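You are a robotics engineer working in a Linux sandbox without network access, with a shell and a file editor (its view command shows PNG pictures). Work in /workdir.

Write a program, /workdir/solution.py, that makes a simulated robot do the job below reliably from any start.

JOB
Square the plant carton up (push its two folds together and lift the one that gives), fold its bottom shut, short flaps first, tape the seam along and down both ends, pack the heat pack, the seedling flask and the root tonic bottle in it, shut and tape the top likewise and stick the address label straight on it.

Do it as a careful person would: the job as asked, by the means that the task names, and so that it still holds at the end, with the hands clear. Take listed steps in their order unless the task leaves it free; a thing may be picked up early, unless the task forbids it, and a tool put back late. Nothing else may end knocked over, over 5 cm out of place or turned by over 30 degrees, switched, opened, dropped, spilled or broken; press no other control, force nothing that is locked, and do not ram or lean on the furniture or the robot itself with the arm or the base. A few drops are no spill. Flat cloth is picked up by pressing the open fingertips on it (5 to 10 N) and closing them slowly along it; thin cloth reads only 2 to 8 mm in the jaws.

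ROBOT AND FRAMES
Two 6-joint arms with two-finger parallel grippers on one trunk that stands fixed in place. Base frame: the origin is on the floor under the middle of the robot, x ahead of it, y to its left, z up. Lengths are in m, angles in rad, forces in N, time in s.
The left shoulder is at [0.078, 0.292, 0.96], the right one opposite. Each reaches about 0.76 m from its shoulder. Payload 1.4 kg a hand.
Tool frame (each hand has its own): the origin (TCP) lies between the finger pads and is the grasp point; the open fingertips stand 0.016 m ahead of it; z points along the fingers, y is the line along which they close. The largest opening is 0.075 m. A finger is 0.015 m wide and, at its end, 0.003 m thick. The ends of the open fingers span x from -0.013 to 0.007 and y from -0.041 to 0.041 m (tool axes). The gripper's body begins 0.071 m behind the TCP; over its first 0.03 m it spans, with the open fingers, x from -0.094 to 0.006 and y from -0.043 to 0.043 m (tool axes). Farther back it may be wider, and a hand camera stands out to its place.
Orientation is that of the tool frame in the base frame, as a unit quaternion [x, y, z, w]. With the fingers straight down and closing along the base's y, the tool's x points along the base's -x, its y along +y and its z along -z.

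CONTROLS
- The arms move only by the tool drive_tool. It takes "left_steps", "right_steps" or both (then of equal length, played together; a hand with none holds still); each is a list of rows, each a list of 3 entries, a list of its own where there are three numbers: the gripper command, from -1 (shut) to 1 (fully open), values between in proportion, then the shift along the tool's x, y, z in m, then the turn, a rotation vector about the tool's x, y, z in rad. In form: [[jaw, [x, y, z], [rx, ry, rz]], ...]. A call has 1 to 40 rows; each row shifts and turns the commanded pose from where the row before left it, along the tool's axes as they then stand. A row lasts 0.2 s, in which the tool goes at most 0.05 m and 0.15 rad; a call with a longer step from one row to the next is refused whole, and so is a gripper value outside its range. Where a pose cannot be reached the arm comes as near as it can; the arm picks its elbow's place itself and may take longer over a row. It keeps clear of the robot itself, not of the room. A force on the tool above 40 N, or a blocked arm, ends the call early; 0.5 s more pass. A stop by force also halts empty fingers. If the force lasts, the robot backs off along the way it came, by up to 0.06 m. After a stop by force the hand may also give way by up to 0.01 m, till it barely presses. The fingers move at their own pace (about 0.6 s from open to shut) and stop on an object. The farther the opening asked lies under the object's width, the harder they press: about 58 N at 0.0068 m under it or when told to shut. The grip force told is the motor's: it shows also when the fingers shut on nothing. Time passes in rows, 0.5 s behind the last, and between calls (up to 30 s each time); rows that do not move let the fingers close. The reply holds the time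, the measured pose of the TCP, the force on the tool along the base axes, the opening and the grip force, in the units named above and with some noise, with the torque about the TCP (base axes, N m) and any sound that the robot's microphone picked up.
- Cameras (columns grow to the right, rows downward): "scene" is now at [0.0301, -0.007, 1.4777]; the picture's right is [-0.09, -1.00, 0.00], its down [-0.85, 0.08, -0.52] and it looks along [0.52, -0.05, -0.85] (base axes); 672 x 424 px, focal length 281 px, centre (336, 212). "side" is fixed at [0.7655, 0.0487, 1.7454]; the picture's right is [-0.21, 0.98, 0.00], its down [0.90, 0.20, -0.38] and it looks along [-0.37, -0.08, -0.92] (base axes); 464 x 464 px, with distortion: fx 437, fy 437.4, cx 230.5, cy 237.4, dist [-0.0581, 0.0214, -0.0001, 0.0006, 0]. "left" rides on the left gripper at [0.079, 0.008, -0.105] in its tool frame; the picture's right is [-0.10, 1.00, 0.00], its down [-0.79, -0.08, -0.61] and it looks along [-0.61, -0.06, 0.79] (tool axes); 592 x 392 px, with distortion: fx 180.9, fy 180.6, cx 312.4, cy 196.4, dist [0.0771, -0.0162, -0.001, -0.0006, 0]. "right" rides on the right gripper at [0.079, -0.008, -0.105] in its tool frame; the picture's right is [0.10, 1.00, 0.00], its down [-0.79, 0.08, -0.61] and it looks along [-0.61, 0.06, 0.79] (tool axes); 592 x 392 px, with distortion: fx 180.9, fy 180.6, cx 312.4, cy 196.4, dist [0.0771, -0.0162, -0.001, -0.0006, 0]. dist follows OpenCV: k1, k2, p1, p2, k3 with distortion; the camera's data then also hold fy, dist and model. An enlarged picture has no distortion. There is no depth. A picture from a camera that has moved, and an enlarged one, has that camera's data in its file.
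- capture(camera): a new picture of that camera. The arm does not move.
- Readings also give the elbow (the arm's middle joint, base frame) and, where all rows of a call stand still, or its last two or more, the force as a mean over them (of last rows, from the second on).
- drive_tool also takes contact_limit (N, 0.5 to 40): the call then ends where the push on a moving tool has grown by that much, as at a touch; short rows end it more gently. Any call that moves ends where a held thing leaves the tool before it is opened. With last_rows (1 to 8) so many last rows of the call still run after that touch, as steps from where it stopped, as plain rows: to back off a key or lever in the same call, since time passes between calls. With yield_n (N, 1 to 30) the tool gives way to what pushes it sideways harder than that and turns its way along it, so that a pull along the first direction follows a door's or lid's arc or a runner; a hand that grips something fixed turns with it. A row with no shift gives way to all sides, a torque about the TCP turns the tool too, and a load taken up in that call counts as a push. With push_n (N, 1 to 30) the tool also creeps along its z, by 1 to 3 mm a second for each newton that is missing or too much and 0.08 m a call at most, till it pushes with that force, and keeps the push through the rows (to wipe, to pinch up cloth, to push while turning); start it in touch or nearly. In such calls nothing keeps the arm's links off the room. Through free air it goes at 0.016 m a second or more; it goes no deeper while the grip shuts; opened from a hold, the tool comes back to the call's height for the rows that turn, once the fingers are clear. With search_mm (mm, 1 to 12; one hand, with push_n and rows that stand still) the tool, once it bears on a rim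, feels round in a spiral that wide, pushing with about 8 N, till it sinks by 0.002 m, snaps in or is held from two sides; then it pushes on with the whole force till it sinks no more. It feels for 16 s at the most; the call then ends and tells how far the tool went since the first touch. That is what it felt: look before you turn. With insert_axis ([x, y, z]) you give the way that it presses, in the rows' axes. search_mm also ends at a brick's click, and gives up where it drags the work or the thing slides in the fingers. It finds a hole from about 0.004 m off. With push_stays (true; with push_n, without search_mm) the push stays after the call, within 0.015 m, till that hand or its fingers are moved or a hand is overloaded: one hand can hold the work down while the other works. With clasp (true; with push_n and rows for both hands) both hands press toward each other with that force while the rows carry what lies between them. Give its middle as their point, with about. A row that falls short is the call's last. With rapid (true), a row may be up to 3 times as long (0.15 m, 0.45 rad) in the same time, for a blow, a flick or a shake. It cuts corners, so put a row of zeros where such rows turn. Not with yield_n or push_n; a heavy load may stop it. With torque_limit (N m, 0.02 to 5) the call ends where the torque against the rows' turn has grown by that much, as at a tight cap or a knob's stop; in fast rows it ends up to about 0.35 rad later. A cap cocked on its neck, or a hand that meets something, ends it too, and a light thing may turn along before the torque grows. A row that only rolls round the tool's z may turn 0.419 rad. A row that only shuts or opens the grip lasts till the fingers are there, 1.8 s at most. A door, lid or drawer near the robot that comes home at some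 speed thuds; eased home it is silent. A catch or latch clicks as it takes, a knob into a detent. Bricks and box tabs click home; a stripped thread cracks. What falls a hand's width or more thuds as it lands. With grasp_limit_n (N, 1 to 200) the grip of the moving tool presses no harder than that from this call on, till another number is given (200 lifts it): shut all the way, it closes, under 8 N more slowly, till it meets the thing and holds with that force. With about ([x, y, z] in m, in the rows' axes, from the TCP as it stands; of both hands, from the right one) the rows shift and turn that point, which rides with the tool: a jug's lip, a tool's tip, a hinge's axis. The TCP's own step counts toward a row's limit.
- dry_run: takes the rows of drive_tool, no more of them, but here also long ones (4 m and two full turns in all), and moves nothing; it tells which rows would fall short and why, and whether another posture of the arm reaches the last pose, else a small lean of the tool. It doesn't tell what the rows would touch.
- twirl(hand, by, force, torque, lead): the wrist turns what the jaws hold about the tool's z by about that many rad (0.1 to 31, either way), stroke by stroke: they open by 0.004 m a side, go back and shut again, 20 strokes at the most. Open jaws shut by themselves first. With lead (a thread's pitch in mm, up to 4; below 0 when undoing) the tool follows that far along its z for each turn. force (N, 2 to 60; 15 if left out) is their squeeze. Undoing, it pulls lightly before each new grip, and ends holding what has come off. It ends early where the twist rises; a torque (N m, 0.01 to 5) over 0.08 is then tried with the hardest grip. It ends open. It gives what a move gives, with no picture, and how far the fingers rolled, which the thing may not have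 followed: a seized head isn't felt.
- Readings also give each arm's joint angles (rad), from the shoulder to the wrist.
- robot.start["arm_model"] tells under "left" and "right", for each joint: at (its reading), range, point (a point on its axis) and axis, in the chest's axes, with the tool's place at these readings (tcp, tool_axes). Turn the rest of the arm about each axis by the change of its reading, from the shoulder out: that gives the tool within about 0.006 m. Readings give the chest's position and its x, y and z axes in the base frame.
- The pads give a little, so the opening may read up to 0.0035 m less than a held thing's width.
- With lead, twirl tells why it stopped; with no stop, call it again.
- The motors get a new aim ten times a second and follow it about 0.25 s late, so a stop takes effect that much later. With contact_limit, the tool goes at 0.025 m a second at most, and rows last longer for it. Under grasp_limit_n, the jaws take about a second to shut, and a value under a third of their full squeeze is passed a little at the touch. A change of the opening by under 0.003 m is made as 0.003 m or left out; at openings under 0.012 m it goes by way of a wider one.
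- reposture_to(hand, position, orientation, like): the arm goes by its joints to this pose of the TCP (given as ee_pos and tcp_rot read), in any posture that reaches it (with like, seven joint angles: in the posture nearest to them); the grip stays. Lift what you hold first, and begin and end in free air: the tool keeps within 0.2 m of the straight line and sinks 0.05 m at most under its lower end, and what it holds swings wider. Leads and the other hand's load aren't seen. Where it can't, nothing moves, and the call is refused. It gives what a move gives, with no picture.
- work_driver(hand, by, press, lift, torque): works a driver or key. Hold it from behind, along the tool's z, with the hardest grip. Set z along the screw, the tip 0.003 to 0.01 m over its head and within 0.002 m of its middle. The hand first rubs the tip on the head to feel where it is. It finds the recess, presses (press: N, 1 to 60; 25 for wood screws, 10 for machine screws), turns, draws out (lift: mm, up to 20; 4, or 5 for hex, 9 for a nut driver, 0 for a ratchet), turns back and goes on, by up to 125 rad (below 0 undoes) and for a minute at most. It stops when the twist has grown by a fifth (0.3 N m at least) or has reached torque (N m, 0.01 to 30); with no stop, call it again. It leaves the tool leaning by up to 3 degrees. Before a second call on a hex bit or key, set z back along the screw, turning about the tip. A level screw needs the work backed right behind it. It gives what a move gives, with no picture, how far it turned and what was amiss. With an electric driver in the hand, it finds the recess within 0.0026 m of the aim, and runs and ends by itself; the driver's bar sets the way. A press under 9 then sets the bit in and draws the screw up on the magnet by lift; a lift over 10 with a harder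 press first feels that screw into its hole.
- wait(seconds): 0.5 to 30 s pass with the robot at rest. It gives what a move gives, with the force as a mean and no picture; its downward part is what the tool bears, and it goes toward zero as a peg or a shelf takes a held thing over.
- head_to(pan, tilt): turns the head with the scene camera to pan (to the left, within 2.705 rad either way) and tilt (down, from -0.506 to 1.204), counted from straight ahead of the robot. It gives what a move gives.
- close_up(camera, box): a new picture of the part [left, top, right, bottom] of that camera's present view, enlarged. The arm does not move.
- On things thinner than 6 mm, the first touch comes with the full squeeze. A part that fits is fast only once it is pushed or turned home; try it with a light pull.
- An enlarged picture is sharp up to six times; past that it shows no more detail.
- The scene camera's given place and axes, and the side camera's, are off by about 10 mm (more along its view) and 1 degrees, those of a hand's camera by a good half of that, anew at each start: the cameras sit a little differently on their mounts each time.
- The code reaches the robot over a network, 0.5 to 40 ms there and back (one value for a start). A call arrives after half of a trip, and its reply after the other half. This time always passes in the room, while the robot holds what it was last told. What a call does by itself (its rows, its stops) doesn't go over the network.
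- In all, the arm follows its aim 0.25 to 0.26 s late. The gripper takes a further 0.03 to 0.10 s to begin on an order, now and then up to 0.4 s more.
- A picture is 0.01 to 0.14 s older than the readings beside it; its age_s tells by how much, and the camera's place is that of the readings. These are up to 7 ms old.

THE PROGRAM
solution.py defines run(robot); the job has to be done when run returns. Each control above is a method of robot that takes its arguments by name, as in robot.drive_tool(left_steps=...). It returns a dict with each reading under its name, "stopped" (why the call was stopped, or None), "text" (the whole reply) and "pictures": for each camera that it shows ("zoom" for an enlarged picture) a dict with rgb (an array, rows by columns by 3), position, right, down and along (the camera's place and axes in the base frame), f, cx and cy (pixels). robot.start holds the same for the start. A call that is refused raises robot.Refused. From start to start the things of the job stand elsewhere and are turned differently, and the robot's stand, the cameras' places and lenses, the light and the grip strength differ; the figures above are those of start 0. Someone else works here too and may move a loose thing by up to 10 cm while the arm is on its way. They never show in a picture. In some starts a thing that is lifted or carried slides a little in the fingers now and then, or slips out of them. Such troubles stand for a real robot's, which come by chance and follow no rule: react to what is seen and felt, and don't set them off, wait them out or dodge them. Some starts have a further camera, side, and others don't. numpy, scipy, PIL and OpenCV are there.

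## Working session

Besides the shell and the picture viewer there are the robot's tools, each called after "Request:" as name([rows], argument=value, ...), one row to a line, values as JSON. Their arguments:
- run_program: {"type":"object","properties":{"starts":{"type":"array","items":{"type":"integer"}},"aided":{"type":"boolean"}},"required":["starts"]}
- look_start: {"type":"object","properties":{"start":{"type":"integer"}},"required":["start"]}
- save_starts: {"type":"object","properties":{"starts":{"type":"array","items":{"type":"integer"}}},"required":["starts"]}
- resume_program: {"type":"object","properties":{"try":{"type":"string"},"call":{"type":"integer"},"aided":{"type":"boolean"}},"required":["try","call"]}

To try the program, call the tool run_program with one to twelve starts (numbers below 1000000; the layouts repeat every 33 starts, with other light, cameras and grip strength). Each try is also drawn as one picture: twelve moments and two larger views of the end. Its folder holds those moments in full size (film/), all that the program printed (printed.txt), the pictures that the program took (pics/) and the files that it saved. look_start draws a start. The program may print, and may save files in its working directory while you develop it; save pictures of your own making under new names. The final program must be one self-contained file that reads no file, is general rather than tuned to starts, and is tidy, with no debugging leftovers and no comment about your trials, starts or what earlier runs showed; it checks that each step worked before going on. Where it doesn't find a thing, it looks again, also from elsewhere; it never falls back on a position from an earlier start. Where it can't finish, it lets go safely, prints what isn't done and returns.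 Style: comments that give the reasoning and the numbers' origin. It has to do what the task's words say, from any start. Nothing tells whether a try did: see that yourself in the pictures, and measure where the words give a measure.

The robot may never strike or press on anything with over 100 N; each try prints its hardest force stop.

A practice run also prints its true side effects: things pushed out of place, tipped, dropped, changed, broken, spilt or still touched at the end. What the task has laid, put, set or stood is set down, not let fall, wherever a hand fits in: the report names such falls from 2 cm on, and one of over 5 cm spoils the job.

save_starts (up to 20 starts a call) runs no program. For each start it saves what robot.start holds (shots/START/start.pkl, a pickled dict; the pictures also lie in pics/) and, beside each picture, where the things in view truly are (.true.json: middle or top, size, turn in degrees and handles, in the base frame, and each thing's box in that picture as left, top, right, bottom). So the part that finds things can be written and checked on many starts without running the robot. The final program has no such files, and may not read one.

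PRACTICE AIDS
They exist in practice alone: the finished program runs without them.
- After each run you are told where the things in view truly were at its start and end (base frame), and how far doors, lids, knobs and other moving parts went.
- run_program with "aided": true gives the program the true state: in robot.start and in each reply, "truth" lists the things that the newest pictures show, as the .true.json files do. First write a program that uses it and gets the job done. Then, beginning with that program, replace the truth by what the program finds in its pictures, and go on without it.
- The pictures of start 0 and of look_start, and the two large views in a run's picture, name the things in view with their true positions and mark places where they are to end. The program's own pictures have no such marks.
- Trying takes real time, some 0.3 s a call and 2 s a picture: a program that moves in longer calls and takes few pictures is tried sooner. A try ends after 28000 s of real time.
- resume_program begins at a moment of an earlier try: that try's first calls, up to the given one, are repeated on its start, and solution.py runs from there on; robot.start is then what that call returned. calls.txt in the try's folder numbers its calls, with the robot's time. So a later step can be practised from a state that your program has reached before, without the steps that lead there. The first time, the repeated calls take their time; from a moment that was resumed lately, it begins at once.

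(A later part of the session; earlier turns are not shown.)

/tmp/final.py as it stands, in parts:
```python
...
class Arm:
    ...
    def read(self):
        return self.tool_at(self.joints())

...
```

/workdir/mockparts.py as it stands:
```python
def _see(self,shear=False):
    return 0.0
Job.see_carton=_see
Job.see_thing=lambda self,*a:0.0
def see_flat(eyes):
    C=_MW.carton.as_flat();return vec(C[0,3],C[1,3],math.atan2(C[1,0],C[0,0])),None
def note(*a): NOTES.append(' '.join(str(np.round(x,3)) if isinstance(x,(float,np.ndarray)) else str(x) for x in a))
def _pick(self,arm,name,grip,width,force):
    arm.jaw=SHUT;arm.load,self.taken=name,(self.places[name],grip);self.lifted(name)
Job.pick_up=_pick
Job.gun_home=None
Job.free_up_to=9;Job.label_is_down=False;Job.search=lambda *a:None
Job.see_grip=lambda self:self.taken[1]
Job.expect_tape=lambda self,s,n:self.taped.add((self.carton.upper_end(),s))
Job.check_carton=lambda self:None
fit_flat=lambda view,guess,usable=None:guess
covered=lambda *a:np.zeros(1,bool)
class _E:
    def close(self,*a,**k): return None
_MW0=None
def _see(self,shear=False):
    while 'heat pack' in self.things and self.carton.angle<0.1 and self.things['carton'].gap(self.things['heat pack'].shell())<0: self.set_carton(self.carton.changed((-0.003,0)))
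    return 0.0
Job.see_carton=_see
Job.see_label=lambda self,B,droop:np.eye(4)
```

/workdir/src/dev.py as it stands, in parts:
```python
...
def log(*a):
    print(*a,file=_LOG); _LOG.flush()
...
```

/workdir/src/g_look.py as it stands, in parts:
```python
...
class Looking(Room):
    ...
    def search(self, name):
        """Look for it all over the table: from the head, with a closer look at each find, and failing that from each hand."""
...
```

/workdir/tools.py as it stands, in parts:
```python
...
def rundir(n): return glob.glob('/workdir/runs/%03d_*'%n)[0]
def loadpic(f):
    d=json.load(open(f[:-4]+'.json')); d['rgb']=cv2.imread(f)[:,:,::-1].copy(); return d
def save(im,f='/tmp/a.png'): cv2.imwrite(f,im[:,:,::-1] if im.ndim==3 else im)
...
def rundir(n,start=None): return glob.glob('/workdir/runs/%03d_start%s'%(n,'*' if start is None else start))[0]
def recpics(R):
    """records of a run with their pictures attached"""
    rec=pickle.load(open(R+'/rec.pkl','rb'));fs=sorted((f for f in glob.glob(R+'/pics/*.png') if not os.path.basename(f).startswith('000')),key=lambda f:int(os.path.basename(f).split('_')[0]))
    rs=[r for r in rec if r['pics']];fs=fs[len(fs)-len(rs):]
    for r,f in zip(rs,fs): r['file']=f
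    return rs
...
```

```bash
cd /workdir; cat src/l_pack.py; sed -n 1,35p src/g_look.py
```

```text
# -------------------------------------------------------------------- packing
# Hand and camera together are 0.2 m long, and the carton 0.22 m. To reach its floor with the heat pack, the hand
# goes in lengthwise. Flask and bottle are tall enough for the camera to stay outside, over a long flap; they stand
# at mid-length, where the short flaps pass them by as they are creased.

ITEM_GRIP = 12          # N
PACKING_HEADING = rad(-37)      # of the carton's length: straight away from the left shoulder


def item_grip(name, slope, back, depth):
    """In the item's frame: the fingertips this far back from its middle and under its top."""
    return tip_pose(vec(-back, 0, HALF[name][2] - depth), pointing(0, rad(slope), math.pi), TIP_MIDDLE)


def width_at(name, grip):
    """The item's width in this grip: the bottle is narrower at its cap."""
    return 0.023 if name == "bottle" and grip is PACKING[name][0] else 2 * HALF[name][1]


def pushed(I, spot, d):
    """Where the heat pack comes to lie when this spot of it is pushed along d; its corners, 0.05 m out, take the friction."""
    for _ in range(8):
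        lever = np.cross(UP, I[:3, :3] @ spot)
        turn = lever @ d / 8 / (0.05 ** 2 + lever @ lever)
        I = pose(I[:3, 3] + d / 8 - turn * lever, rot(UP, turn) @ I[:3, :3])
    return I


# For each item: the grip, and the item's place in a frame on the carton's floor.
PACKING = {"heat pack": (item_grip("heat pack", 72, 0.02, 0.015), pose((0.058, -0.02, 0.018), rot(EX, rad(-8)))),
           "flask": (item_grip("flask", 93, 0, 0.016), pose((-0.002, 0.038, 0.040), rot(UP, rad(-90)))),
           "bottle": (item_grip("bottle", 90, 0, 0.013), pose((-0.011, -0.04, 0.043), rot(UP, rad(90))))}


class Packing(Taping):
    """The left hand puts the items in from above; those that stand too far off for that are fetched nearer first."""

    def floor(self):
        return shifted(level_frame(self.carton, 1), (TABLE + BOARD - self.carton.T[2, 3]) * UP)

    def room_at(self, arm, T, opening=MAX_OPENING):
        """The room at T and on the way up from it. The fingers alone may come close to the table."""
        if arm.margin(T) < 0.04:
            return -1.0
        body = self.balls(arm, T, opening)[len(self.held[arm.hand]) + FINGER_BALLS:]
        return min((body[:, 2] - body[:, 3]).min() - TABLE,
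                   *(self.gap(arm, P, ("table", "arm"), opening) for P in (T, self.above(arm, T, 0.03), self.above(arm, T, 0.06))))

    def above(self, arm, T, height):
        return lean_in(arm, shifted(T, height * UP))

    def plan_take(self, name, grips, skews=(0,)):
        """The room, the tool's pose and the grip for taking this item; of equal ones, the first grip."""
        arm, I, best = self.rig.left, self.things[name].T, (-1.0, None, None)
        turns = np.arange(0, 360, 12) if self.things[name].is_round else np.add.outer(skews, (0, 180)).ravel()
        for grip in grips:
            for turn in np.radians(turns):
                T = I @ pose(R=rot(UP, turn)) @ grip
                P = lean_in(arm, T)
                tilt = apart(P, T)[1]
                if tilt < rad(7):
                    best = max(best, (min(self.room_at(arm, P), 0.008) + 0.001 * min(arm.margin(P), 0.5) - 0.01 * tilt, P, grip), key=lambda b: b[0])
            if best[0] > 0.008:
                break
        return best

    def take(self, name, T, grip):
        arm, held = self.rig.left, inv(self.places[name]) @ T
        arm.jaw, arm.push_at = OPEN, TIP_MIDDLE
        height = 0.16 if name == "flask" else 0.08      # in the hand's shadow its cap is as grey as the table
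        T = self.reach_for(name, arm, lambda: (self.above(arm, self.places[name] @ held, height), self.places[name] @ held))
        arm.move(self.above(arm, T, 0.03))
        arm.settle(0.002)
        arm.move(T, step=0.012)
        arm.settle()
        self.pick_up(arm, name, grip, width_at(name, grip), ITEM_GRIP)
        self.held["left"] = placed_balls(inv(grip), shape_of(name, pose()).shell())
        arm.move(self.above(arm, T, 0.03), self.above(arm, T, 0.06), step=0.015)

    def set_down(self, name, I, grip, height):
        """Lower the item from this height to its place I, let go of it with little play, and rise again."""
        arm = self.rig.left
        way = [lean_in(arm, shifted(I @ grip, h * UP), I[:3, 3] + h * UP) for h in np.linspace(height, 0, 7)]
        self.travel(arm, way[0])
        arm.move(way[1])
        arm.settle(0.002)
        if DEBUG: DEBUG("over")
        arm.move(*way[2:], step=0.012)
        arm.settle(0.002, 2)
        arm.move_by(-0.002 * UP)
        if DEBUG: DEBUG("in")
        if arm.opening() < 0.01:
            raise Mishap("the %s has slipped from the jaws" % name)
        arm.load = None
        arm.grip(jaw_for(arm.opening() + 0.011))
        self.held["left"] = np.zeros((0, 4))
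        arm.move(*way[-2::-1], step=0.02)
        self.put(name, flat_pose(*I[:2, 3], yaw_of(I), FRAME_Z[name]))

    def plan_fetch(self, name):
        grips = [item_grip(name, slope, back, depth) for slope in (70, 60, 50, 42, 35, 28) for back, depth in
                 (((0, 0.03), (0, 0.042)) if self.things[name].is_round else ((0.02, 0.016), (0, 0.016), (-0.02, 0.016)))]
        return self.plan_take(name, grips, (0, -12, 12))

    def free_spot(self, name, grip, stored):
        """A spot far to the left, where this grip can set the item down, and the packing grip can take it and those stored."""
        arm, best = self.rig.left, (-1.0, None)
        others = [t for other, t in self.things.items() if other != name]
        hands = [self.balls(arm, self.plan_take(other, [PACKING[other][0]])[1], MAX_OPENING) for other in stored]
        middles = [np.array([(*t.T[:3, 3], t.half[1] + 0.005)]) for t in others if t.is_round]
        for y in self.bench_edge - np.arange(0.035, 0.2, 0.02):
            for x in np.arange(self.table_edge + 0.04, 0.6, 0.02):
                I = pose((x, y, FRAME_Z[name]), rot(UP, math.atan2(y - BASE_Y, x - BASE_X)))
                item, worth = shape_of(name, I), 0.1 * y - 0.02 * abs(x - (0.55 if name == "heat pack" else 0.3))
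                room = min(0.015, arm.margin(I @ PACKING[name][0]) / 8 + 0.005, arm.margin(I @ grip) / 8)
                if room + worth > best[0]:
                    room = min(room, clearance(item.shell(), others) - 0.005, *map(item.gap, hands + middles),
                               *(self.gap(arm, lean_in(arm, I @ g), ("table", "arm", name), MAX_OPENING) for g in (grip, PACKING[name][0])))
                    best = max(best, (room + worth, I, room), key=lambda b: b[0])
        note("spot", name, best[1][:2, 3], best[2])
        return best[1]

    def pushing_pose(self, point, d):
        """An arm, and the pose from which its shut fingertips can push this point of the heat pack along d."""
        item, fingers = self.things["heat pack"], hand_balls(0.0)
        for arm in self.rig.arms:
            bearing = math.atan2(point[1] - SIDE[arm.hand] * BASE_Y, point[0] - BASE_X)
            for slope, roll in ((s, r) for s in (60, 50, 42, 36, 31, 27) for r in (180, 135, -135, 105, -105)):
                T = tip_pose(vec(*point[:2], TABLE + 0.008), pointing(bearing, rad(slope), rad(roll)))
                back = next((b for b in np.arange(0.01, 0.06, 0.004) if item.gap(placed_balls(shifted(T, -b * unit(d)), fingers)) > 0.005), 1.0)
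                T, stroke = shifted(T, -back * unit(d)), d + 0.008 * unit(d)
                way = [shifted(T, s) for s in (0.03 * UP, *np.linspace(0 * d, stroke, 4))]
                skips = [("arm", "heat pack")] * 2 + [("arm", "heat pack", "carton")] * 3      # the flat carton is pushed along
                if min(map(arm.margin, way)) > 0.06 and min(self.gap(arm, P, skip, 0.0) for P, skip in zip(way, skips)) > 0.004:
                    return arm, T, stroke
        return None

    def nudge_heat_pack(self):
        """Where it lies too far off and crosswise for the jaws, push it nearer and round. Returns whether there was a way."""
        I, (a, b, _) = self.places["heat pack"], HALF["heat pack"]
        others = [t for name, t in self.things.items() if name not in ("heat pack", "carton")]

        def cost(I):
            x, y = I[:2, 3] - (BASE_X, BASE_Y)
            crowded = max(0, 0.035 - clearance(shape_of("heat pack", I).shell(), others))
            return math.hypot(x, y) + 0.1 * math.sin(yaw_of(I) - math.atan2(y, x)) ** 2 + 3 * crowded

        spots = [(vec(u, s * b, 0), -s * EY) for s in (-1, 1) for u in (-0.034, -0.024, -0.012, 0, 0.012, 0.024, 0.034)]
        spots += [(vec(s * a, u, 0), -s * EX) for s in (-1, 1) for u in (-0.016, 0, 0.016)]
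        strokes = [(spot, length * I[:3, :3] @ rot(UP, rad(slant)) @ inward)
                   for spot, inward in spots for slant in (-35, 0, 35) for length in (0.03, 0.05, 0.07)]
        gains = [cost(I) - cost(pushed(I, *stroke)) for stroke in strokes]
        # Near a corner the fingertips often slip off, so such a stroke counts half.
        ranked = sorted(zip(gains, strokes), key=lambda s: -s[0] * (0.5 if np.linalg.norm(s[1][0]) > math.hypot(0.03, b) else 1))
        for gain, (spot, d) in ranked:
            if gain > 0.005 and (plan := self.pushing_pose(apply(I, spot), d)):
                break
        else:
            return False
        arm, T, stroke = plan
        note("nudge", arm.hand, I[:2, 3], math.degrees(yaw_of(I)), spot, d, cost(I), cost(pushed(I, spot, d)), math.degrees(yaw_of(pushed(I, spot, d))))
        arm.jaw, arm.push_at, held = SHUT, TIP_MIDDLE, inv(I) @ T
        T = self.reach_for("heat pack", arm, lambda: (self.above(arm, self.places["heat pack"] @ held, 0.07), self.places["heat pack"] @ held))
        arm.move(shifted(T, 0.025 * UP))
        arm.settle(0.002)
        arm.move(T, step=0.008)
        arm.settle(0.002, 2)
        if DEBUG: DEBUG("nudge")
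        arm.move_by(stroke, step=0.006, push=0.5 * unit(d))
        if DEBUG: DEBUG("nudged")
        self.put("heat pack", pushed(self.places["heat pack"], spot, d))
        arm.move(self.above(arm, shifted(arm.aim, -0.006 * unit(d)), 0.04), step=0.012)
        return True

    def in_the_way(self, edge):
        """The items that do not stand to the left of edge, or not where the packing grip can take them."""
        return [name for name in ITEMS if name in self.places and
                (self.things[name].rim()[:, 1].min() < edge or self.plan_take(name, [PACKING[name][0]])[0] < 0.004)]

    def clear_table(self, edge):
        for _ in range(16):
            plans = {name: self.plan_fetch(name) for name in self.in_the_way(edge)}
            stored = [name for name in ITEMS if name in self.places and name not in plans]
            if not plans:
                return True
            name = max(plans, key=lambda name: round(plans[name][0], 3) + 0.001 * self.places[name][1, 3])
            room, T, grip = plans[name]
            note("fetch", name, room)
            if room > 0.002:
                I = self.free_spot(name, grip, stored)
                self.take(name, T, grip)
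                self.set_down(name, I, grip, 0.06)
            elif not ("heat pack" in plans and self.nudge_heat_pack()):
                break
            self.look_round()
        return False

    def pack(self, name):
        grip, place = PACKING[name]
        self.bring_carton(PACKING_SPOT, PACKING_HEADING, 0.025, rad(10))
        self.clear_table(0.0)
        self.take(name, self.plan_take(name, [grip])[1], grip)
        self.set_down(name, self.floor() @ place, grip, 0.21)
        self.lifted(name)


# ------------------------------------------------------- keeping track of things

SEEN = 0.6              # the share of a thing's outline that must show
FOUND = {**dict.fromkeys(PARTS, SEEN), "flask": 0.8, "label": 0.8}      # at a new place: the white leaflet passes for these by 0.7
STRAY = 0.12            # a loose thing may have been moved by 0.1 m


class Looking(Room):
    """Where the loose things are. They are looked for again before each step, and from the hand before each grip."""

    def put(self, name, T):
        self.places[name], self.things[name] = T, shape_of(name, T)
        if name == "label":
            self.things["feeder"] = Thing(T @ FEEDER.T, FEEDER.half)

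    def lifted(self, name):
        del self.places[name], self.things[name]

    def pick_up(self, arm, name, grip, width, force):
        """Shut the jaws, which stand round the thing with this grip, and see that they meet its width."""
        opening = arm.grip(SHUT, force)
        note("pick", name, opening, width)
        if not -0.006 < opening - width < 0.005:
            raise Mishap("the jaws missed the %s" % name)
        arm.load, self.taken = name, (self.places[name], grip)
        self.lifted(name)

    def lost(self, arm):
        """What the hand held has slipped out of it."""
        name, (_, grip), arm.load, arm.weight = arm.load, self.taken, None, 0.0
        self.held[arm.hand] = np.zeros((0, 4))
        T = arm.aim @ inv(grip)
        self.put(name, flat_pose(*T[:2, 3], yaw_of(T), FRAME_Z[name]))
```

```bash
cd /workdir; awk '/===== 12/,/===== 13/' runs/112_start147/log.txt | cut -c1-200; ./tg 112 147 592 608 bottle | cut -c1-200;  ./tg 112 147 168 182 bottle | cut -c1-200; cat src/b_rig.py | sed -n 1,247p
```

```text
===== 12 pack the bottle cpu 62
[580] see bottle left [0.463  0.3959] 1.309680717442529 share 0.89 moved 0.0028
[591] pick bottle 0.0224 0.023
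  !! call 601 drive_tool stopped in row 18 (left hand): the held thing left the tool; the commanded pose is now the measured one []
[605] carton False [0.4544 0.0119 0.7973] 90.71090654301827 [34511] fill 0.927 off 0.0145
[606] see label scene [ 0.5609 -0.2631] -0.12689840444092085 share 1.00 moved 0.0001
   T  [0.505, 0.076, 0.797] -35.0 90 {}
   I heat pack [0.487, -0.032, 0.758] y-36 t0; flask [0.475, 0.045, 0.783] y67 t0; bottle [0.341, 0.567, 0.759] y17 t90; label [0.563, -0.26, 0.815] y-90 t0; gun [0.21, 0.7, 0.769] y-26 t0;
CKPT 13 607
===== 13 fold the top's short flaps in cpu 63
592  l4 0.467 0.398 0.882 o22.4 g13 | 0.467 0.398 0.834 y-10 t0
593  l24 0.412 0.006 1.039 o22.4 g13 | 0.423 -0.002 0.994 y-19 t15
594  l2 0.415 0.005 1.009 o22.4 g13 | 0.424 -0.001 0.962 y-19 t12
595  l15 0.421 -0.004 0.853 o22.4 g13 | 0.425 -0.003 0.807 y-20 t3
596  l1 0.422 -0.003 0.852 o22.4 g13 | 0.425 -0.003 0.806 y-20 t3
597  l1 0.421 -0.007 0.850 o22.4 g14 | 0.424 -0.005 0.807 y-23 t5
598  l1 0.419 -0.009 0.849 o22.4 g13 | 0.424 -0.005 0.807 y-24 t7
599  l1 0.418 -0.008 0.836 o35.1 g10 | 0.424 -0.007 0.802 y-22 t14
600  l12 0.412 0.007 1.032 o33.8 g3 | 0.423 0.000 0.995 y-24 t26
601  l20 0.331 0.497 1.013 o33.2 g0 | 0.341 0.567 0.759 y17 t90 STOP row 18 (left hand): the held thing left the tool; thud
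602  l3 0.262 0.546 1.006 o33.2 g0 r3 0.255 -0.541 1.001 o35.9 g0 | 0.341 0.567 0.759 y17 t90
603 reposture_to | 0.341 0.567 0.759 y17 t90
604 reposture_to | 0.341 0.567 0.759 y17 t90
608  l24 0.396 -0.038 0.952 o70.2 g0 | 0.341 0.567 0.759 y17 t90
168  l1 0.527 0.261 0.806 o75.1 g0 | 0.531 0.261 0.781 y-18 t0
169  l1 0.527 0.261 0.806 o36.5 g12 | 0.531 0.259 0.781 y-19 t0
170  l4 0.528 0.261 0.867 o16.2 g0 | 0.522 0.254 0.781 y-26 t0 STOP row 4 (left hand): the held thing left the tool; 
172  l1 0.528 0.260 0.867 o9.2 g0 | 0.522 0.254 0.781 y-26 t0
173 reposture_to | 0.522 0.254 0.781 y-26 t0
174  l1 0.528 0.260 0.865 o0.0 g42 | 0.522 0.254 0.781 y-26 t0
175  l1 0.530 0.261 0.858 o0.0 g43 | 0.522 0.254 0.781 y-26 t0
176  l5 0.555 0.258 0.835 o0.0 g42 | 0.536 0.254 0.784 y-27 t18
177  l1 0.509 0.263 0.787 o0.0 g43 | 0.481 0.250 0.781 y-25 t2
178  l1 0.519 0.259 0.796 o0.0 g42 | 0.478 0.249 0.781 y-24 t0
179  l1 0.523 0.258 0.796 o0.0 g42 | 0.478 0.249 0.781 y-24 t0
181  l1 0.523 0.258 0.796 o0.0 g42 | 0.478 0.249 0.781 y-24 t0
182  l1 0.523 0.258 0.796 o11.9 g0 | 0.478 0.249 0.781 y-24 t0

# ------------------------------------------------------------------- motion

HANDS = ("left", "right")
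OPEN, SHUT = 1.0, -1.0
MAX_OPENING = 0.075
TIP = 0.016                                 # the fingertips' place along the tool's z
STIFFNESS = vec(80, 80, 80, 12, 12, 12)     # N m per rad: each joint's torque over its lag, from the readings
LAG = vec(0.004, 0.011, 0.009, 0.010, 0.010, 0.008)     # rad by which friction holds each joint back
MOST_GIVE = vec(0.098, 0.31)                # m and rad: a tool that stands farther short of its command counts as blocked


class Mishap(Exception):
    """A step did not work, but may do so when it is tried again from a new look."""


def jaw_for(width):
    return float(np.clip(2 * width / MAX_OPENING - 1, -1, 1))


def line(A, B, step=0.03, turn=0.12):
    """Poses from A (left out) to B, no more than step (m) and turn (rad) apart."""
    d, a = apart(A, B)
    n = max(1, math.ceil(max(d / step, a / turn) - 1e-6))
    return [blend(A, B, (i + 1) / n) for i in range(n)]


def through(A, ways, step=0.03, turn=0.12):
    out = []
    for B in ways:
        out += line(A, B, step, turn)
        A = B
    return out


class Arm:
    """One arm, steered by true tool poses in the base frame.

    The motors' readings differ from true poses by the joints' zero offsets and a shift of the whole arm.
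    The joints are soft springs with friction, so the command is the aim plus what each joint will lag by:
    its friction, the load's weight and the push that is wanted.
    """

    def __init__(self, rig, hand):
        self.rig, self.hand = rig, hand
        self.offset, self.shift = np.zeros(6), np.zeros(3)
        self.jaw = jaw_for(self.opening())
        self.weight, self.weight_at = 0.0, np.zeros(3)
        self.push_at = vec(0, 0, TIP)       # where in the tool frame a push acts
        self.load = None                    # the name of what the jaws hold
        self.told, self.told_is_sure = self.motor_pose(), True
        self.restart()

    def restart(self):
        """Aim at where the arm is, with no push, as at the start and after a stop."""
        self.aim = self.read()
        self.lead, self.trim = np.zeros(6), np.zeros(6)
        self.push = np.zeros(3)

    def confirm_told(self):
        """In free air: give the commanded pose outright, for after a stop it is only known roughly."""
        if not self.told_is_sure:
            self.rig.call("reposture_to", hand=self.hand, position=self.told[:3, 3].tolist(),
                          orientation=Rotation.from_matrix(self.told[:3, :3]).as_quat().tolist())
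            self.told_is_sure = True

    def motor_pose(self):
        reply = self.rig.reply
        return pose(reply[self.hand + "_ee_pos"], Rotation.from_quat(reply[self.hand + "_tcp_rot"]).as_matrix())

    def joints(self):
        return ik(self.hand, self.motor_pose())[0]

    def tool_at(self, q):
        return shifted(fk(self.hand, q + self.offset), self.shift)

    def read(self):
        return self.tool_at(self.joints())

    def solve(self, T):
        """The motors' angles for a true pose, and their margin to the joints' ends."""
        q, margin = ik(self.hand, shifted(T, -self.shift), self.offset)
        return q - self.offset, margin

    def margin(self, T):
        return self.solve(T)[1]

    def set_offset(self, offset, shift):
        q = self.solve(self.aim)[0]
        self.offset, self.shift = offset, shift
        self.aim = self.tool_at(q)

    def opening(self):
        return self.rig.reply[self.hand + "_opening"]

    def force(self):
        return np.array(self.rig.reply[self.hand + "_contact_force"])

    def is_squeezing(self):
        """Jaws that are told to stop just short of shut press only if something is between them."""
        return self.rig.reply[self.hand + "_gripper_force"] > 3

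    def command(self, T, push):
        """Take T as the next aim; returns the motor pose to ask for."""
        q = self.solve(T)[0]
        change = q - self.solve(self.aim)[0]
        self.aim = T
        self.lead = np.clip(self.lead + 10 * change, -LAG, LAG)
        self.trim = self.trim * math.exp(-np.linalg.norm(change) / 0.5)     # a trim holds near its posture only
        tool, points, axes = chain(self.hand, q + self.offset)
        moment = (np.cross(apply(tool, self.push_at) - points, push)
                  + np.cross(apply(tool, self.weight_at) - points, self.weight * UP))
        give = np.sum(axes * moment, 1) / STIFFNESS
        give += self.lead + self.trim
        q = q + give / max(1.0, *(apart(tool, fk(self.hand, q + self.offset + give)) / MOST_GIVE))
        return fk(self.hand, np.clip(q, Q_LOW + 0.005, Q_HIGH - 0.005))

    def move(self, *ways, step=0.03, turn=0.12, push=None, **options):
        """Along straight lines; the push (N, base axes) changes evenly to the one given, or to none."""
        return self.rig.play({self: through(self.aim, ways, step, turn)}, {self: push}, **options)

    def move_by(self, d, **options):
        return self.move(shifted(self.aim, d), **options)

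    def arc(self, T, start=None):
        """The path to T that is straight in the joints; unlike a straight line it never leaves their range."""
        a, b = self.solve(self.aim if start is None else start)[0], self.solve(T)[0]
        fine = [self.tool_at(a + (b - a) * s) for s in np.linspace(0, 1, 21)]
        worst = np.max([apart(A, B) for A, B in zip(fine, fine[1:])], axis=0)
        n = max(1, math.ceil(20 * max(worst[0] / 0.035, worst[1] / 0.11)))
        return [self.tool_at(a + (b - a) * (i + 1) / n) for i in range(n)]

    def swing(self, T):
        return self.rig.play({self: self.arc(T)})

    def grip(self, jaw, force=None):
        self.jaw = jaw
        options = {} if force is None else {"grasp_limit_n": force}
        self.rig.play({self: [self.aim]}, {self: self.push}, **options)
        return self.opening()

    def settle(self, tolerance=0.001, tries=4):
        """In free air: trim each joint until the tool reads its aim."""
        for _ in range(tries):
            d, a = apart(self.read(), self.aim)
            if d < tolerance and a < 12 * tolerance:
                break
            error = self.solve(self.aim)[0] - self.joints()
            off = np.abs(error) > tolerance * vec(1, 1, 1, 2, 2, 5)
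            self.lead = np.where(off, 0.8 * LAG * np.sign(error), self.lead)
            self.trim = np.clip(self.trim + np.where(off, error, 0) * 0.9, -0.1, 0.1)
            aim = self.aim
            try:
                self.rig.play({self: [aim]}, {self: self.push})
            except Mishap as stop:      # a loaded arm that hardly moves can pass for blocked
                if "blocked" not in str(stop):
                    raise
                self.told = self.command(aim, self.push)
                self.confirm_told()
                break


class Rig:
    """The robot with its two arms and its last readings."""

    def __init__(self, robot):
        self.robot = robot
        self.reply = robot.start
        self.left, self.right = self.arms = [Arm(self, hand) for hand in HANDS]

    def arm(self, hand):
        return self.left if hand == "left" else self.right

    def call(self, name, **args):
        reply = getattr(self.robot, name)(**args)
        if "left_ee_pos" in reply:
            self.reply = reply
        return reply

    def play(self, paths, pushes=None, **options):
        """Run each arm's poses, one a row, side by side; a push is one force to change to, or one for each row."""
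        n, commands = max(len(p) for p in paths.values()), {}
        for arm, path in paths.items():
            push = (pushes or {}).get(arm)
            push = np.zeros(3) if push is None else np.asarray(push, float)
            pushed = push if push.ndim == 2 else np.linspace(arm.push, push, n + 1)[1:]
            commands[arm] = [arm.command(path[min(i, len(path) - 1)], pushed[i]) for i in range(n)]
            arm.push = pushed[-1]
        try:
            while n:
                held = {arm: [arm.told] * n for arm in self.arms}
                done = self.drive(commands, options)
                if self.reply["stopped"]:       # a harmless stop, after which both arms need their commands again
                    commands, done = {**held, **commands}, min(done, n - 1)
                commands, n = {arm: c[done:] for arm, c in commands.items()}, n - done
        except Mishap:
            for arm in self.arms if self.reply["stopped"] else paths:
                arm.restart()
            raise

    def drive(self, commands, options):
        """Send as many of these motor poses as one call takes, and return how many are behind us.

        drive_tool's rows count from the commanded pose, which the robot does not tell, so it is tracked here.
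        """
        poses, ends = {arm: [arm.told] for arm in commands}, []
        for goals in zip(*commands.values()):
            parts = max(len(line(p[-1], T, 0.048, 0.145)) for p, T in zip(poses.values(), goals))
            if ends and ends[-1] + parts > 40:
                break
            for p, T in zip(poses.values(), goals):
                p += [blend(p[-1], T, (k + 1) / parts) for k in range(parts)]
            ends.append(len(p) - 1)
        reply = self.call("drive_tool", **options, **{
            arm.hand + "_steps": [[arm.jaw, D[:3, 3].tolist(), rotvec(D[:3, :3]).tolist()] for D in map(np.matmul, map(inv, p), p[1:])]
            for arm, p in poses.items()})
        # A stop ends the call, and so does a row that falls short.
        stop = re.match(r"stopped in row (\d+) \((left|right)", reply["stopped"] or "")
        short = {hand: (int(row), float(d), float(a)) for hand, row, d, a in re.findall(
            r"(left|right) hand out of reach.*?row (\d+).*?short by ([\d.]+) m and ([\d.]+) rad", reply["text"])}
        row = int(stop[1]) if stop else min((s[0] for s in short.values()), default=ends[-1])
        for arm, p in poses.items():
            arm.told = p[row]
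            if arm.hand in short:
                d, a = apart(p[row - 1], p[row])
                back = short[arm.hand][1] / d if d > 0.2 * a else short[arm.hand][2] / max(a, 1e-6)
                arm.told = blend(p[row], p[row - 1], min(1.0, back))
            arm.told_is_sure &= not short
        for arm in self.arms if reply["stopped"] else ():       # a stop resets both commands to the measured poses
            arm.told, arm.told_is_sure = arm.motor_pose(), False
        # Fingers that merely lose touch with something count as having lost a held thing, too.
        if reply["stopped"] and not (stop and "held thing" in reply["stopped"] and self.arm(stop[2]).load is None):
            raise Mishap(reply["stopped"])
        if any(d > 0.015 or a > 0.08 for _, d, a in short.values()):
            raise Mishap("an arm was held back short of its aim")
        return max(1, sum(end <= row for end in ends))

    def move_both(self, left, right, step=0.03, turn=0.12, pushes=(None, None), **options):
        goals = dict(zip(self.arms, (left, right)))
        n = max(len(line(arm.aim, T, step, turn)) for arm, T in goals.items())
        return self.play({arm: [blend(arm.aim, T, (i + 1) / n) for i in range(n)] for arm, T in goals.items()},
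                         dict(zip(self.arms, pushes)), **options)

    def picture(self, camera, box=None):
        if box is None:
            return self.call("capture", camera=camera)["pictures"][camera]
        return self.call("close_up", camera=camera, box=[int(round(v)) for v in box])["pictures"]["zoom"]
```

```bash
cd /workdir; cat > /tmp/t5.py <<'EOF'
import re,glob,math,numpy as np
for f in sorted(glob.glob('runs/*/log.txt')):
    L=open(f,errors='ignore').read().split('\n')
    for i,l in enumerate(L):
        m=re.match(r'CKPT (11|12|13|15|17) ',l)
        if m and L[i-1].startswith('   I') and int(f[5:8])>=84:
            t=re.match(r'   T  \[(.*?)\] (\S+)',L[i-2])
            if not t: continue
            c=np.array(eval(t[1]))[:2];a=math.radians(float(t[2]));u=np.array([math.cos(a),math.sin(a)]);n=np.array([-u[1],u[0]])
            P={k:(np.array(eval(p)),float(y),int(tt)) for k,p,y,tt in re.findall(r'(heat pack|flask|bottle) \[(.*?)\] y(\S+) t(\d+)',L[i-1])}
            c=c+n*0.075*np.sign((P['heat pack'][0][:2]-c)@n)
            s=np.sign((P['heat pack'][0][:2]-c)@u)
            print(f[5:-8],m[1],' '.join('%s %4.0f %4.0f z%3.0f t%d'%(k[0],s*(p[:2]-c)@u*1000,s*(p[:2]-c)@n*1000,p[2]*1000-740,tt) for k,(p,y,tt) in P.items() if np.linalg.norm(p[:2]-c)<0.13),'yaw %.0f'%((P['heat pack'][1]-math.degrees(a)+90)%180-90))
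EOF
python3 /tmp/t5.py
```

```text
084_start17 11 h   51  -25 z 18 t0 f   -9   28 z 43 t0 b  -12  -50 z 44 t0 yaw 5
087_start37 11 h   62  -28 z 18 t0 f   -4   29 z 43 t0 b  -10  -51 z 45 t0 yaw -1
087_start37 12 h   61  -29 z 18 t0 f   -4   29 z 43 t0 b  -11  -52 z 45 t0 yaw -1
087_start37 13 h   61  -29 z 18 t0 f   -4   29 z 43 t0 b  -11  -52 z 45 t0 yaw -1
101_start69 11 h   62  -28 z 18 t0 yaw 2
101_start69 12 h   62  -28 z 18 t0 f   -3   22 z 43 t0 yaw 2
101_start69 13 h   62  -28 z 18 t0 f   -3   22 z 43 t0 b  -12  -50 z 45 t0 yaw 2
101_start69 15 h   60  -51 z 18 t0 f   -6  -12 z 43 t0 b   -7  -57 z 45 t0 yaw 0
101_start73 11 h   60  -29 z 18 t0 yaw 3
101_start73 12 h   59  -30 z 18 t0 f    3   26 z 43 t0 yaw 2
101_start73 13 h   59  -30 z 18 t0 f    3   26 z 43 t0 b  -11  -48 z 45 t0 yaw 2
101_start73 15 h   59  -30 z 18 t0 f    4   27 z 43 t0 b  -10  -48 z 45 t0 yaw 2
108_start99 11 h   59  -20 z 18 t0 yaw -1
108_start99 12 h   59  -20 z 18 t0 f   -9   29 z 43 t0 yaw -1
108_start99 13 h   59  -20 z 18 t0 f   -9   29 z 43 t0 b  -15  -37 z 45 t0 yaw -1
108_start99 15 h   62  -19 z 18 t0 f   -7   30 z 43 t0 b  -12  -37 z 45 t0 yaw 0
110_start99 17 h   61  -20 z 18 t0 f   -8   29 z 43 t0 b  -14  -38 z 44 t0 yaw -1
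112_start146 11 h   51  -28 z 18 t0 yaw 1
112_start146 12 h   51  -28 z 18 t0 f  -10   32 z 43 t0 yaw 1
112_start146 13 h   51  -28 z 18 t0 f  -10   32 z 43 t0 b  -15  -45 z 45 t0 yaw 1
112_start146 15 h   51  -26 z 18 t0 f  -11   32 z 43 t0 b  -15  -45 z 45 t0 yaw 2
112_start146 17 h   53  -26 z 18 t0 f  -10   32 z 43 t0 b  -14  -45 z 44 t0 yaw 2
112_start147 11 h   46  -25 z 18 t0 yaw -1
112_start147 12 h   46  -25 z 18 t0 f   -4   31 z 43 t0 yaw -1
112_start147 13 h   47  -24 z 18 t0 f   -7   32 z 43 t0 yaw -1
112_start147 15 h   47  -25 z 18 t0 f   -6   33 z 43 t0 yaw -1
112_start147 17 h   47  -25 z 18 t0 f   -6   33 z 43 t0 yaw -1
112_start156 11 h   59  -20 z 18 t0 yaw 0
112_start156 12 h   59  -20 z 18 t0 f   -3   35 z 43 t0 yaw 0
112_start156 13 h   59  -20 z 18 t0 f   -3   35 z 43 t0 b  -13  -40 z 45 t0 yaw 0
112_start156 15 h   61  -20 z 18 t0 f   -2   33 z 43 t0 b  -11  -41 z 45 t0 yaw 1
112_start156 17 h   60  -19 z 18 t0 f   -3   33 z 43 t0 b  -12  -39 z 44 t0 yaw 1
```

```bash
cd /workdir; awk '/===== 10/,/===== 11/' runs/112_start147/log.txt | cut -c1-150; ./tg 112 147 536 550 heat | cut -c1-200; ./tl 112 147 540 549 | cut -c1-160
```

```text
===== 10 pack the heat pack cpu 58
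[526] see heat pack left [0.5459 0.4403] 19.665915303969655 share 0.89 moved 0.0078
[535] pick heat pack 0.0494 0.05
[549] carton False [0.4512 0.0188 0.7973] 90.71090654301827 [36318] fill 0.930 off 0.0104
[550] see label scene [ 0.5609 -0.2631] -0.13101090991071668 share 1.00 moved 0.0000
[551] see flask scene [0.3833 0.433 ] 3.9527691886820358 share 0.95 moved 0.0001
[552] see bottle scene [0.464  0.3933] -6.314069193651866 share 0.91 moved 0.0006
   T  [0.502, 0.082, 0.797] -36.0 90 {}
   I heat pack [0.481, -0.026, 0.758] y-37 t0; flask [0.384, 0.438, 0.779] y-166 t0; bottle [0.466, 0.398, 0.781] y-10 t0; label [0.563, -0.26, 0.815]
CKPT 11 553
===== 11 pack the flask cpu 59
536  l4 0.527 0.433 0.816 o49.4 g9
537  l21 0.462 -0.004 0.983 o49.4 g10
538  l2 0.462 -0.004 0.950 o49.4 g10
539  l1 0.464 -0.006 0.944 o49.4 g10
540  l1 0.461 -0.005 0.944 o49.4 g9
541  l1 0.464 -0.006 0.955 o49.4 g10
542  l1 0.463 -0.006 0.944 o49.4 g9
543  l15 0.463 -0.007 0.776 o49.4 g9
544  l1 0.465 -0.008 0.774 o49.4 g9
545  l1 0.466 -0.009 0.773 o49.4 g9
546  l1 0.465 -0.008 0.772 o60.5 g0
547  l12 0.463 -0.005 0.978 o60.5 g0
548  l23 0.261 0.542 1.007 o60.5 g0
540  l1 0.461 -0.005 0.944 F[0,0,-4] o49 C 0.496 0.089 0.797 y-37 t90 
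541  l1 0.464 -0.006 0.955 F[-6,4,-4] o49 C 0.496 0.089 0.797 y-37 t90 
542  l1 0.463 -0.006 0.944 F[10,-7,3] o49 C 0.496 0.089 0.797 y-37 t90 
543  l15 0.463 -0.007 0.776 F[3,0,0] o49 C 0.502 0.082 0.797 y-36 t90 
544  l1 0.465 -0.008 0.774 F[-9,6,0] o49 C 0.502 0.082 0.797 y-36 t90 
545  l1 0.466 -0.009 0.773 F[2,-2,1] o49 C 0.502 0.082 0.797 y-36 t90 
546  l1 0.465 -0.008 0.772 F[-5,3,2] o60 C 0.502 0.082 0.797 y-36 t90 
547  l12 0.463 -0.005 0.978 F[-1,1,-2] o60 C 0.502 0.082 0.797 y-36 t90 
548  l23 0.261 0.542 1.007 F[4,4,2] o60 C 0.502 0.082 0.797 y-36 t90 
```

```bash
cd /workdir; cat > /tmp/t6.py <<'EOF'
exec(open('tools.py').read())
ims=[]
for n,s in ((112,146),(112,156),(108,99)):
    R=rundir(n,s);rs=recpics(R);log=open(R+'/log.txt').read()
    for k in (11,12,13):
        c=int(re.search(r'CKPT %d (\d+)'%k,log)[1]);m=max(int(x) for x in re.findall(r'\[(\d+)\] carton',log) if int(x)<=c)
        r=[r for r in rs if r['n']==m][0];ims.append(cv2.resize(loadpic(r['file'])['rgb'],None,fx=0.62,fy=0.62,interpolation=cv2.INTER_AREA))
save(np.vstack([np.hstack(ims[i:i+3]) for i in range(0,9,3)]))
EOF
python3 /tmp/t6.py
```

```text
(no output)
```

View /tmp/a.png

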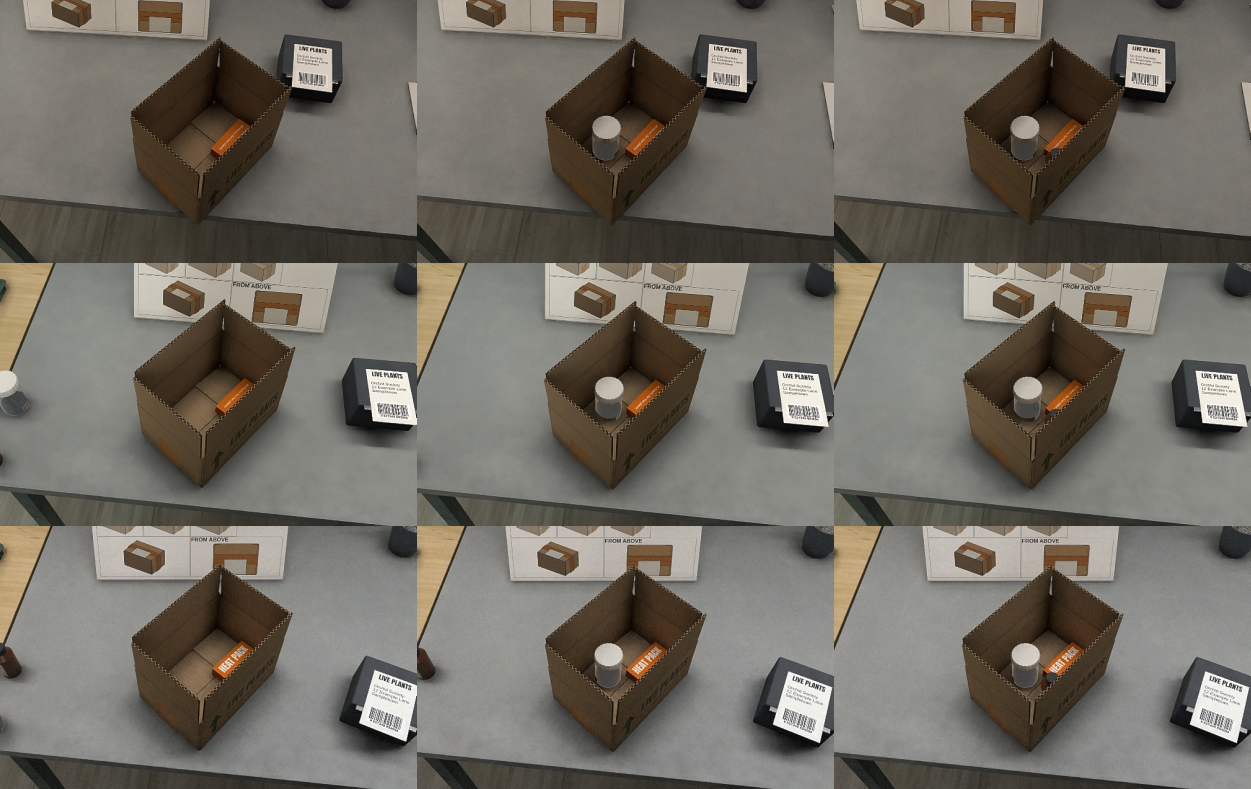

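```bash
cd /workdir; awk '/===== 9/,0' runs/112_start155/log.txt | grep -av "see \|   I " | cut -c1-150 | head -44; sed -n 1,108p src/h_hold.py | sed -n 12,108p; grep -n "def right_carton" -A26 src/*.py | cut -d- -f3- 
```

```text
===== 9 stand it upright cpu 56
[507] pinch 1 left 10 0.02
[507] pinch 1 right 20 -0.0009595103850363884
[509] carton False [ 0.5038 -0.0013  0.8545] 90.78426386796626 [31282] fill 0.970 off 0.0085
[515] pinch 0.07 0.0029 8.4
  !! call 517 drive_tool stopped in row 5 (left hand): the held thing left the tool; the commanded pose is now the measured one []
[518] MISHAP the flap has slipped from the jaws
   T  [0.592, 0.084, 0.837] 41.0 88 {'Kb': 90.3, 'Kt': 0.5, 'bw': 87.6, 'Fb': 90.1, 'Ft': 1.4, 'Lb': 90.0, 'Lt': -2.0, 'lw': 92.4, 'Rb': 90.0, 'Rt': 3
[530] carton False [0.5731 0.0319 0.8545] 90.78426386796626 [25513, 22973] fill 0.831 off 0.1332
[531] carton True [0.5744 0.0281 0.8545] 90.78426386796626 [13793, 13077] fill 0.831 off 0.1288
[535] pinch 1 left 2 0.011859360712102723
[535] pinch 1 right 4 0.012748147729495311
[537] carton False [0.5744 0.0631 0.8545] 90.78426386796626 [29619] fill 0.863 off 0.0411
[538] carton True [0.5744 0.0619 0.8545] 90.78426386796626 [15675] fill 0.861 off 0.0414
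[538] MISHAP the carton has been moved
   T  [0.538, 0.117, 0.797] 28.0 90 {'Kb': 90.2, 'Kt': 0.5, 'bw': 87.6, 'Fb': 90.1, 'Ft': -0.4, 'Lb': 89.9, 'Lt': -0.1, 'lw': 92.4, 'Rt': 32.7}
[544] carton False [0.5781 0.0619 0.8545] 90.78426386796626 [28105] fill 0.844 off 0.0153
[548] pinch 1 left 10 0.02
[548] pinch 1 right 4 0.012748147729495169
[550] carton False [0.5331 0.0369 0.8545] 90.78426386796626 [23584] fill 0.933 off 0.0603
[551] carton True [0.5219 0.0475 0.8545] 90.78426386796626 [12698] fill 0.945 off 0.0567
[551] MISHAP the carton has been moved
   T  [0.538, 0.117, 0.797] 28.0 90 {'Kb': 90.2, 'Kt': 0.5, 'bw': 87.6, 'Fb': 90.1, 'Ft': -0.4, 'Lb': 89.9, 'Lt': -0.1, 'lw': 92.4, 'Rt': 32.7, 'rw': 
[560] carton False [0.5794 0.0612 0.8545] 90.78426386796626 [27582] fill 0.845 off 0.0585
[561] carton True [0.5813 0.0612 0.8545] 90.78426386796626 [14940] fill 0.841 off 0.0599
[565] pinch 1 left 10 0.02
[565] pinch 1 right 4 0.012748147729494745
[572] pinch 0.07 0.0002 0.1
[572] MISHAP the jaws missed the flap
   T  [0.541, 0.118, 0.797] 29.0 90 {'Kb': 90.2, 'Kt': 0.5, 'bw': 87.6, 'Fb': 90.1, 'Ft': -0.4, 'Lb': 89.9, 'Lt': 1.1, 'lw': 92.4, 'Rt': 32.7, 'rw': 9
[580] carton False [0.5825 0.0625 0.8545] 90.78426386796626 [29094] fill 0.844 off 0.0032
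[584] pinch 1 left 10 0.02
[584] pinch 1 right 4 0.012748147729494922
[591] pinch 0.07 0.0019 0.1
[591] MISHAP the jaws missed the flap
   T  [0.544, 0.119, 0.797] 29.0 90 {'Kb': 90.2, 'Kt': 0.5, 'bw': 87.6, 'Fb': 90.1, 'Ft': -0.4, 'Lb': 89.9, 'Lt': 1.4, 'lw': 92.4, 'Rt': 32.7, 'rw': 9
[599] carton False [0.585  0.065  0.8545] 90.78426386796626 [28781] fill 0.842 off 0.0065
[603] pinch 1 left 10 0.02
[603] pinch 1 right 0 0.014194712873485227
[610] pinch 0.07 0.0019 0.0
[610] MISHAP the jaws missed the flap
   T  [0.547, 0.12, 0.797] 29.0 90 {'Kb': 90.2, 'Kt': 0.5, 'bw': 87.6, 'Fb': 90.1, 'Ft': -0.4, 'Lb': 89.9, 'Lt': 1.5, 'lw': 92.4, 'Rt': 32.7, 'rw': 92
[618] carton False [0.5875 0.065  0.8545] 90.78426386796626 [28613] fill 0.842 off 0.0054
[622] pinch 1 left 10 0.02


def level_frame(carton, axis=0):
    """At the carton's middle: y along this one of its axes, to the robot's left; z up."""
    u = unit(carton.T[:3, axis] * (1, 1, 0))
    u *= np.sign(u[1])
    return pose(carton.T[:3, 3], np.column_stack([np.cross(u, UP), u, UP]))


def heading_of(carton, axis=0):
    return math.atan2(*level_frame(carton, axis)[1::-1, 1])


def with_flaps(carton, flaps, angle):
    """The carton with these of its upper flaps folded in by angle."""
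    other = copy.copy(carton)
    other.flaps = {end: f.copy() for end, f in carton.flaps.items()}
    other.flaps[carton.upper_end()][list(flaps)] = angle
    return other


def level_axis(carton):
    """Its length, unless that stands upright."""
    return int(abs(carton.T[2, 0]) > 0.5)


def slid(carton, xy, heading, count):
    """The carton on its way over the table to xy and this heading, the first state left out."""
    shift, turn = np.asarray(xy) - carton.T[:2, 3], wrap(2 * (heading - heading_of(carton, level_axis(carton)))) / 2
    return [carton.changed(s * shift, s * turn) for s in np.arange(1, count + 1) / count]


def flap_frame(carton, flap, end):
    """At the middle of a flap's crease: z toward its free edge, x toward its inner face."""
    a, b = carton.hinges()[[flap, (flap + 1) % 4]]
    inward = unit(np.cross(b - a, UP))
    return carton.T @ pose((a + b) / 2 - BOARD / 2 * inward + end * (HEIGHT / 2 - BOARD * (flap % 2)) * UP,
                           np.column_stack([inward, np.cross(end * UP, inward), end * UP]) @ rot(EY, carton.flaps[end][flap]))


def flap_grips(depth, flap):
    """Tool poses in a flap's frame that pinch it this far under its edge, the fingers coming from above or from one end."""
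    return [pose((0, -side * along, FLAP - depth), pointing(side * math.pi / 2, rad(slope), roll))
            for along, slopes in ((0, (60, 45, 80)), (0.05, (60, 45, 80, 30)), (0.095, (45, 30, 22, 15)), (0.104, (22, 15, 8)))
            for slope in slopes for side in (-1, 1) for roll in (math.pi, 0) if along < 0.06 or flap in LONG_FLAPS]


def off_flap(T, F):
    """From T, the way off the flap whose frame is F: back a little, and over its free edge."""
    return shifted(T @ pose((0, 0, -0.02)), 0.03 * F[:3, 2])


class Handling(Looking):
    """The carton's state is kept as a model, which is fitted to a picture after every move."""

    alarm_at = np.eye(4)

    def set_carton(self, carton, *or_else):
        """The state that the carton should be in, and those that it is in if the last move failed."""
        self.carton, self.or_else = carton, or_else
        self.things["carton"] = carton.hull()

    def see_carton(self, shear=False):
        """Find the carton near where it should be, or failing that farther off. Returns how far off it was."""
        guesses = (self.carton, *self.or_else)
        for far in (False, True):
            view = self.eyes.close(np.vstack([c.plates().reshape(-1, 3) for c in guesses]), margin=0.45 if far else 0.2)
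            hidden = self.hiding()
            if self.carton.T[2, 2] > 0.9:       # what is packed in it or stuck on it is no card
                hidden = np.vstack([hidden, vec(*(self.carton.T[:3, 3] + RIM * UP), 0.04)])
            fits = [fit_carton(view, hidden, guess, shear, far) for guess in guesses]
            carton, fill, _ = max(fits, key=lambda fit: fit[2])
            off = np.abs(carton.plates() - self.carton.plates()).max()
            note("carton", far, carton.T[:3, 3], math.degrees(carton.angle), [int(f[2]) for f in fits], "fill %.3f off %.4f" % (fill, off))
            if fill > 0.8 and (far or off < 0.04):
                self.set_carton(carton)
                return off
        raise Mishap("the carton is not to be seen")

    def look_round(self, shear=False):
        self.park()
        self.see_carton(shear)
        self.survey()

    def check_carton(self):
        """With the hands over the carton, a look is only good enough to tell whether it has been moved.

        If the free look after such an alarm finds it in the same place, the hands misled, and they would again.
        """
        before = self.carton
        if apart(before.T, self.alarm_at)[0] > 0.008:
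            try:
                moved = self.see_carton() > 0.022
            except Mishap:
                moved = True
            if moved:
                self.alarm_at = before.T
src/j_fold.py:16:    def right_carton(self, xy, heading):
        """From standing on an end wall: tip it over by the uppermost flap and let it down on its bottom.

        The flap bends along, which spares the wrist a third of the turn.
        """
        carton, flap = self.carton, RIGHT if self.carton.T[2, 0] < 0 else LEFT
        axis, states = level_frame(carton, 1)[:3, 1], []
        for s in np.linspace(0, 1, 17):
            R = rot(UP, s * s * wrap(heading + math.pi / 2 - heading_of(carton, 1))) @ rot(axis, s * math.pi / 2)
            states.append(Carton(R @ carton.T[:3, :3], carton.T[:2, 3] + s * (np.asarray(xy) - carton.T[:2, 3]), carton.angle, carton.flaps))
            states[-1].flaps[TOP][flap] = rad(24) * s
        _, arm, way = self.plan_pinch(flap, TOP, states, 0.02)
        upright = with_flaps(states[-1], [flap], 0.0)
        self.pinch_flap(arm, way[0], flap, TOP)
        self.set_carton(carton, upright)
        self.rig.play({arm: way[1:9]})
        if DEBUG: DEBUG("half")
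        self.rig.play({arm: through(arm.aim, way[9:], 0.015)})
        if DEBUG: DEBUG("down")
        if not arm.is_squeezing():
            raise Mishap("the flap has slipped from the jaws")
        self.leave_flap(arm, upright, flap)

    def crease_long_flap(self, flap, places, goal=None):
        """Pinch the flap and roll it about its crease, pressing down so that the carton does not roll along.

        That is done at the first of these places that leaves the wrist room; then the carton is slid on to its goal.
```

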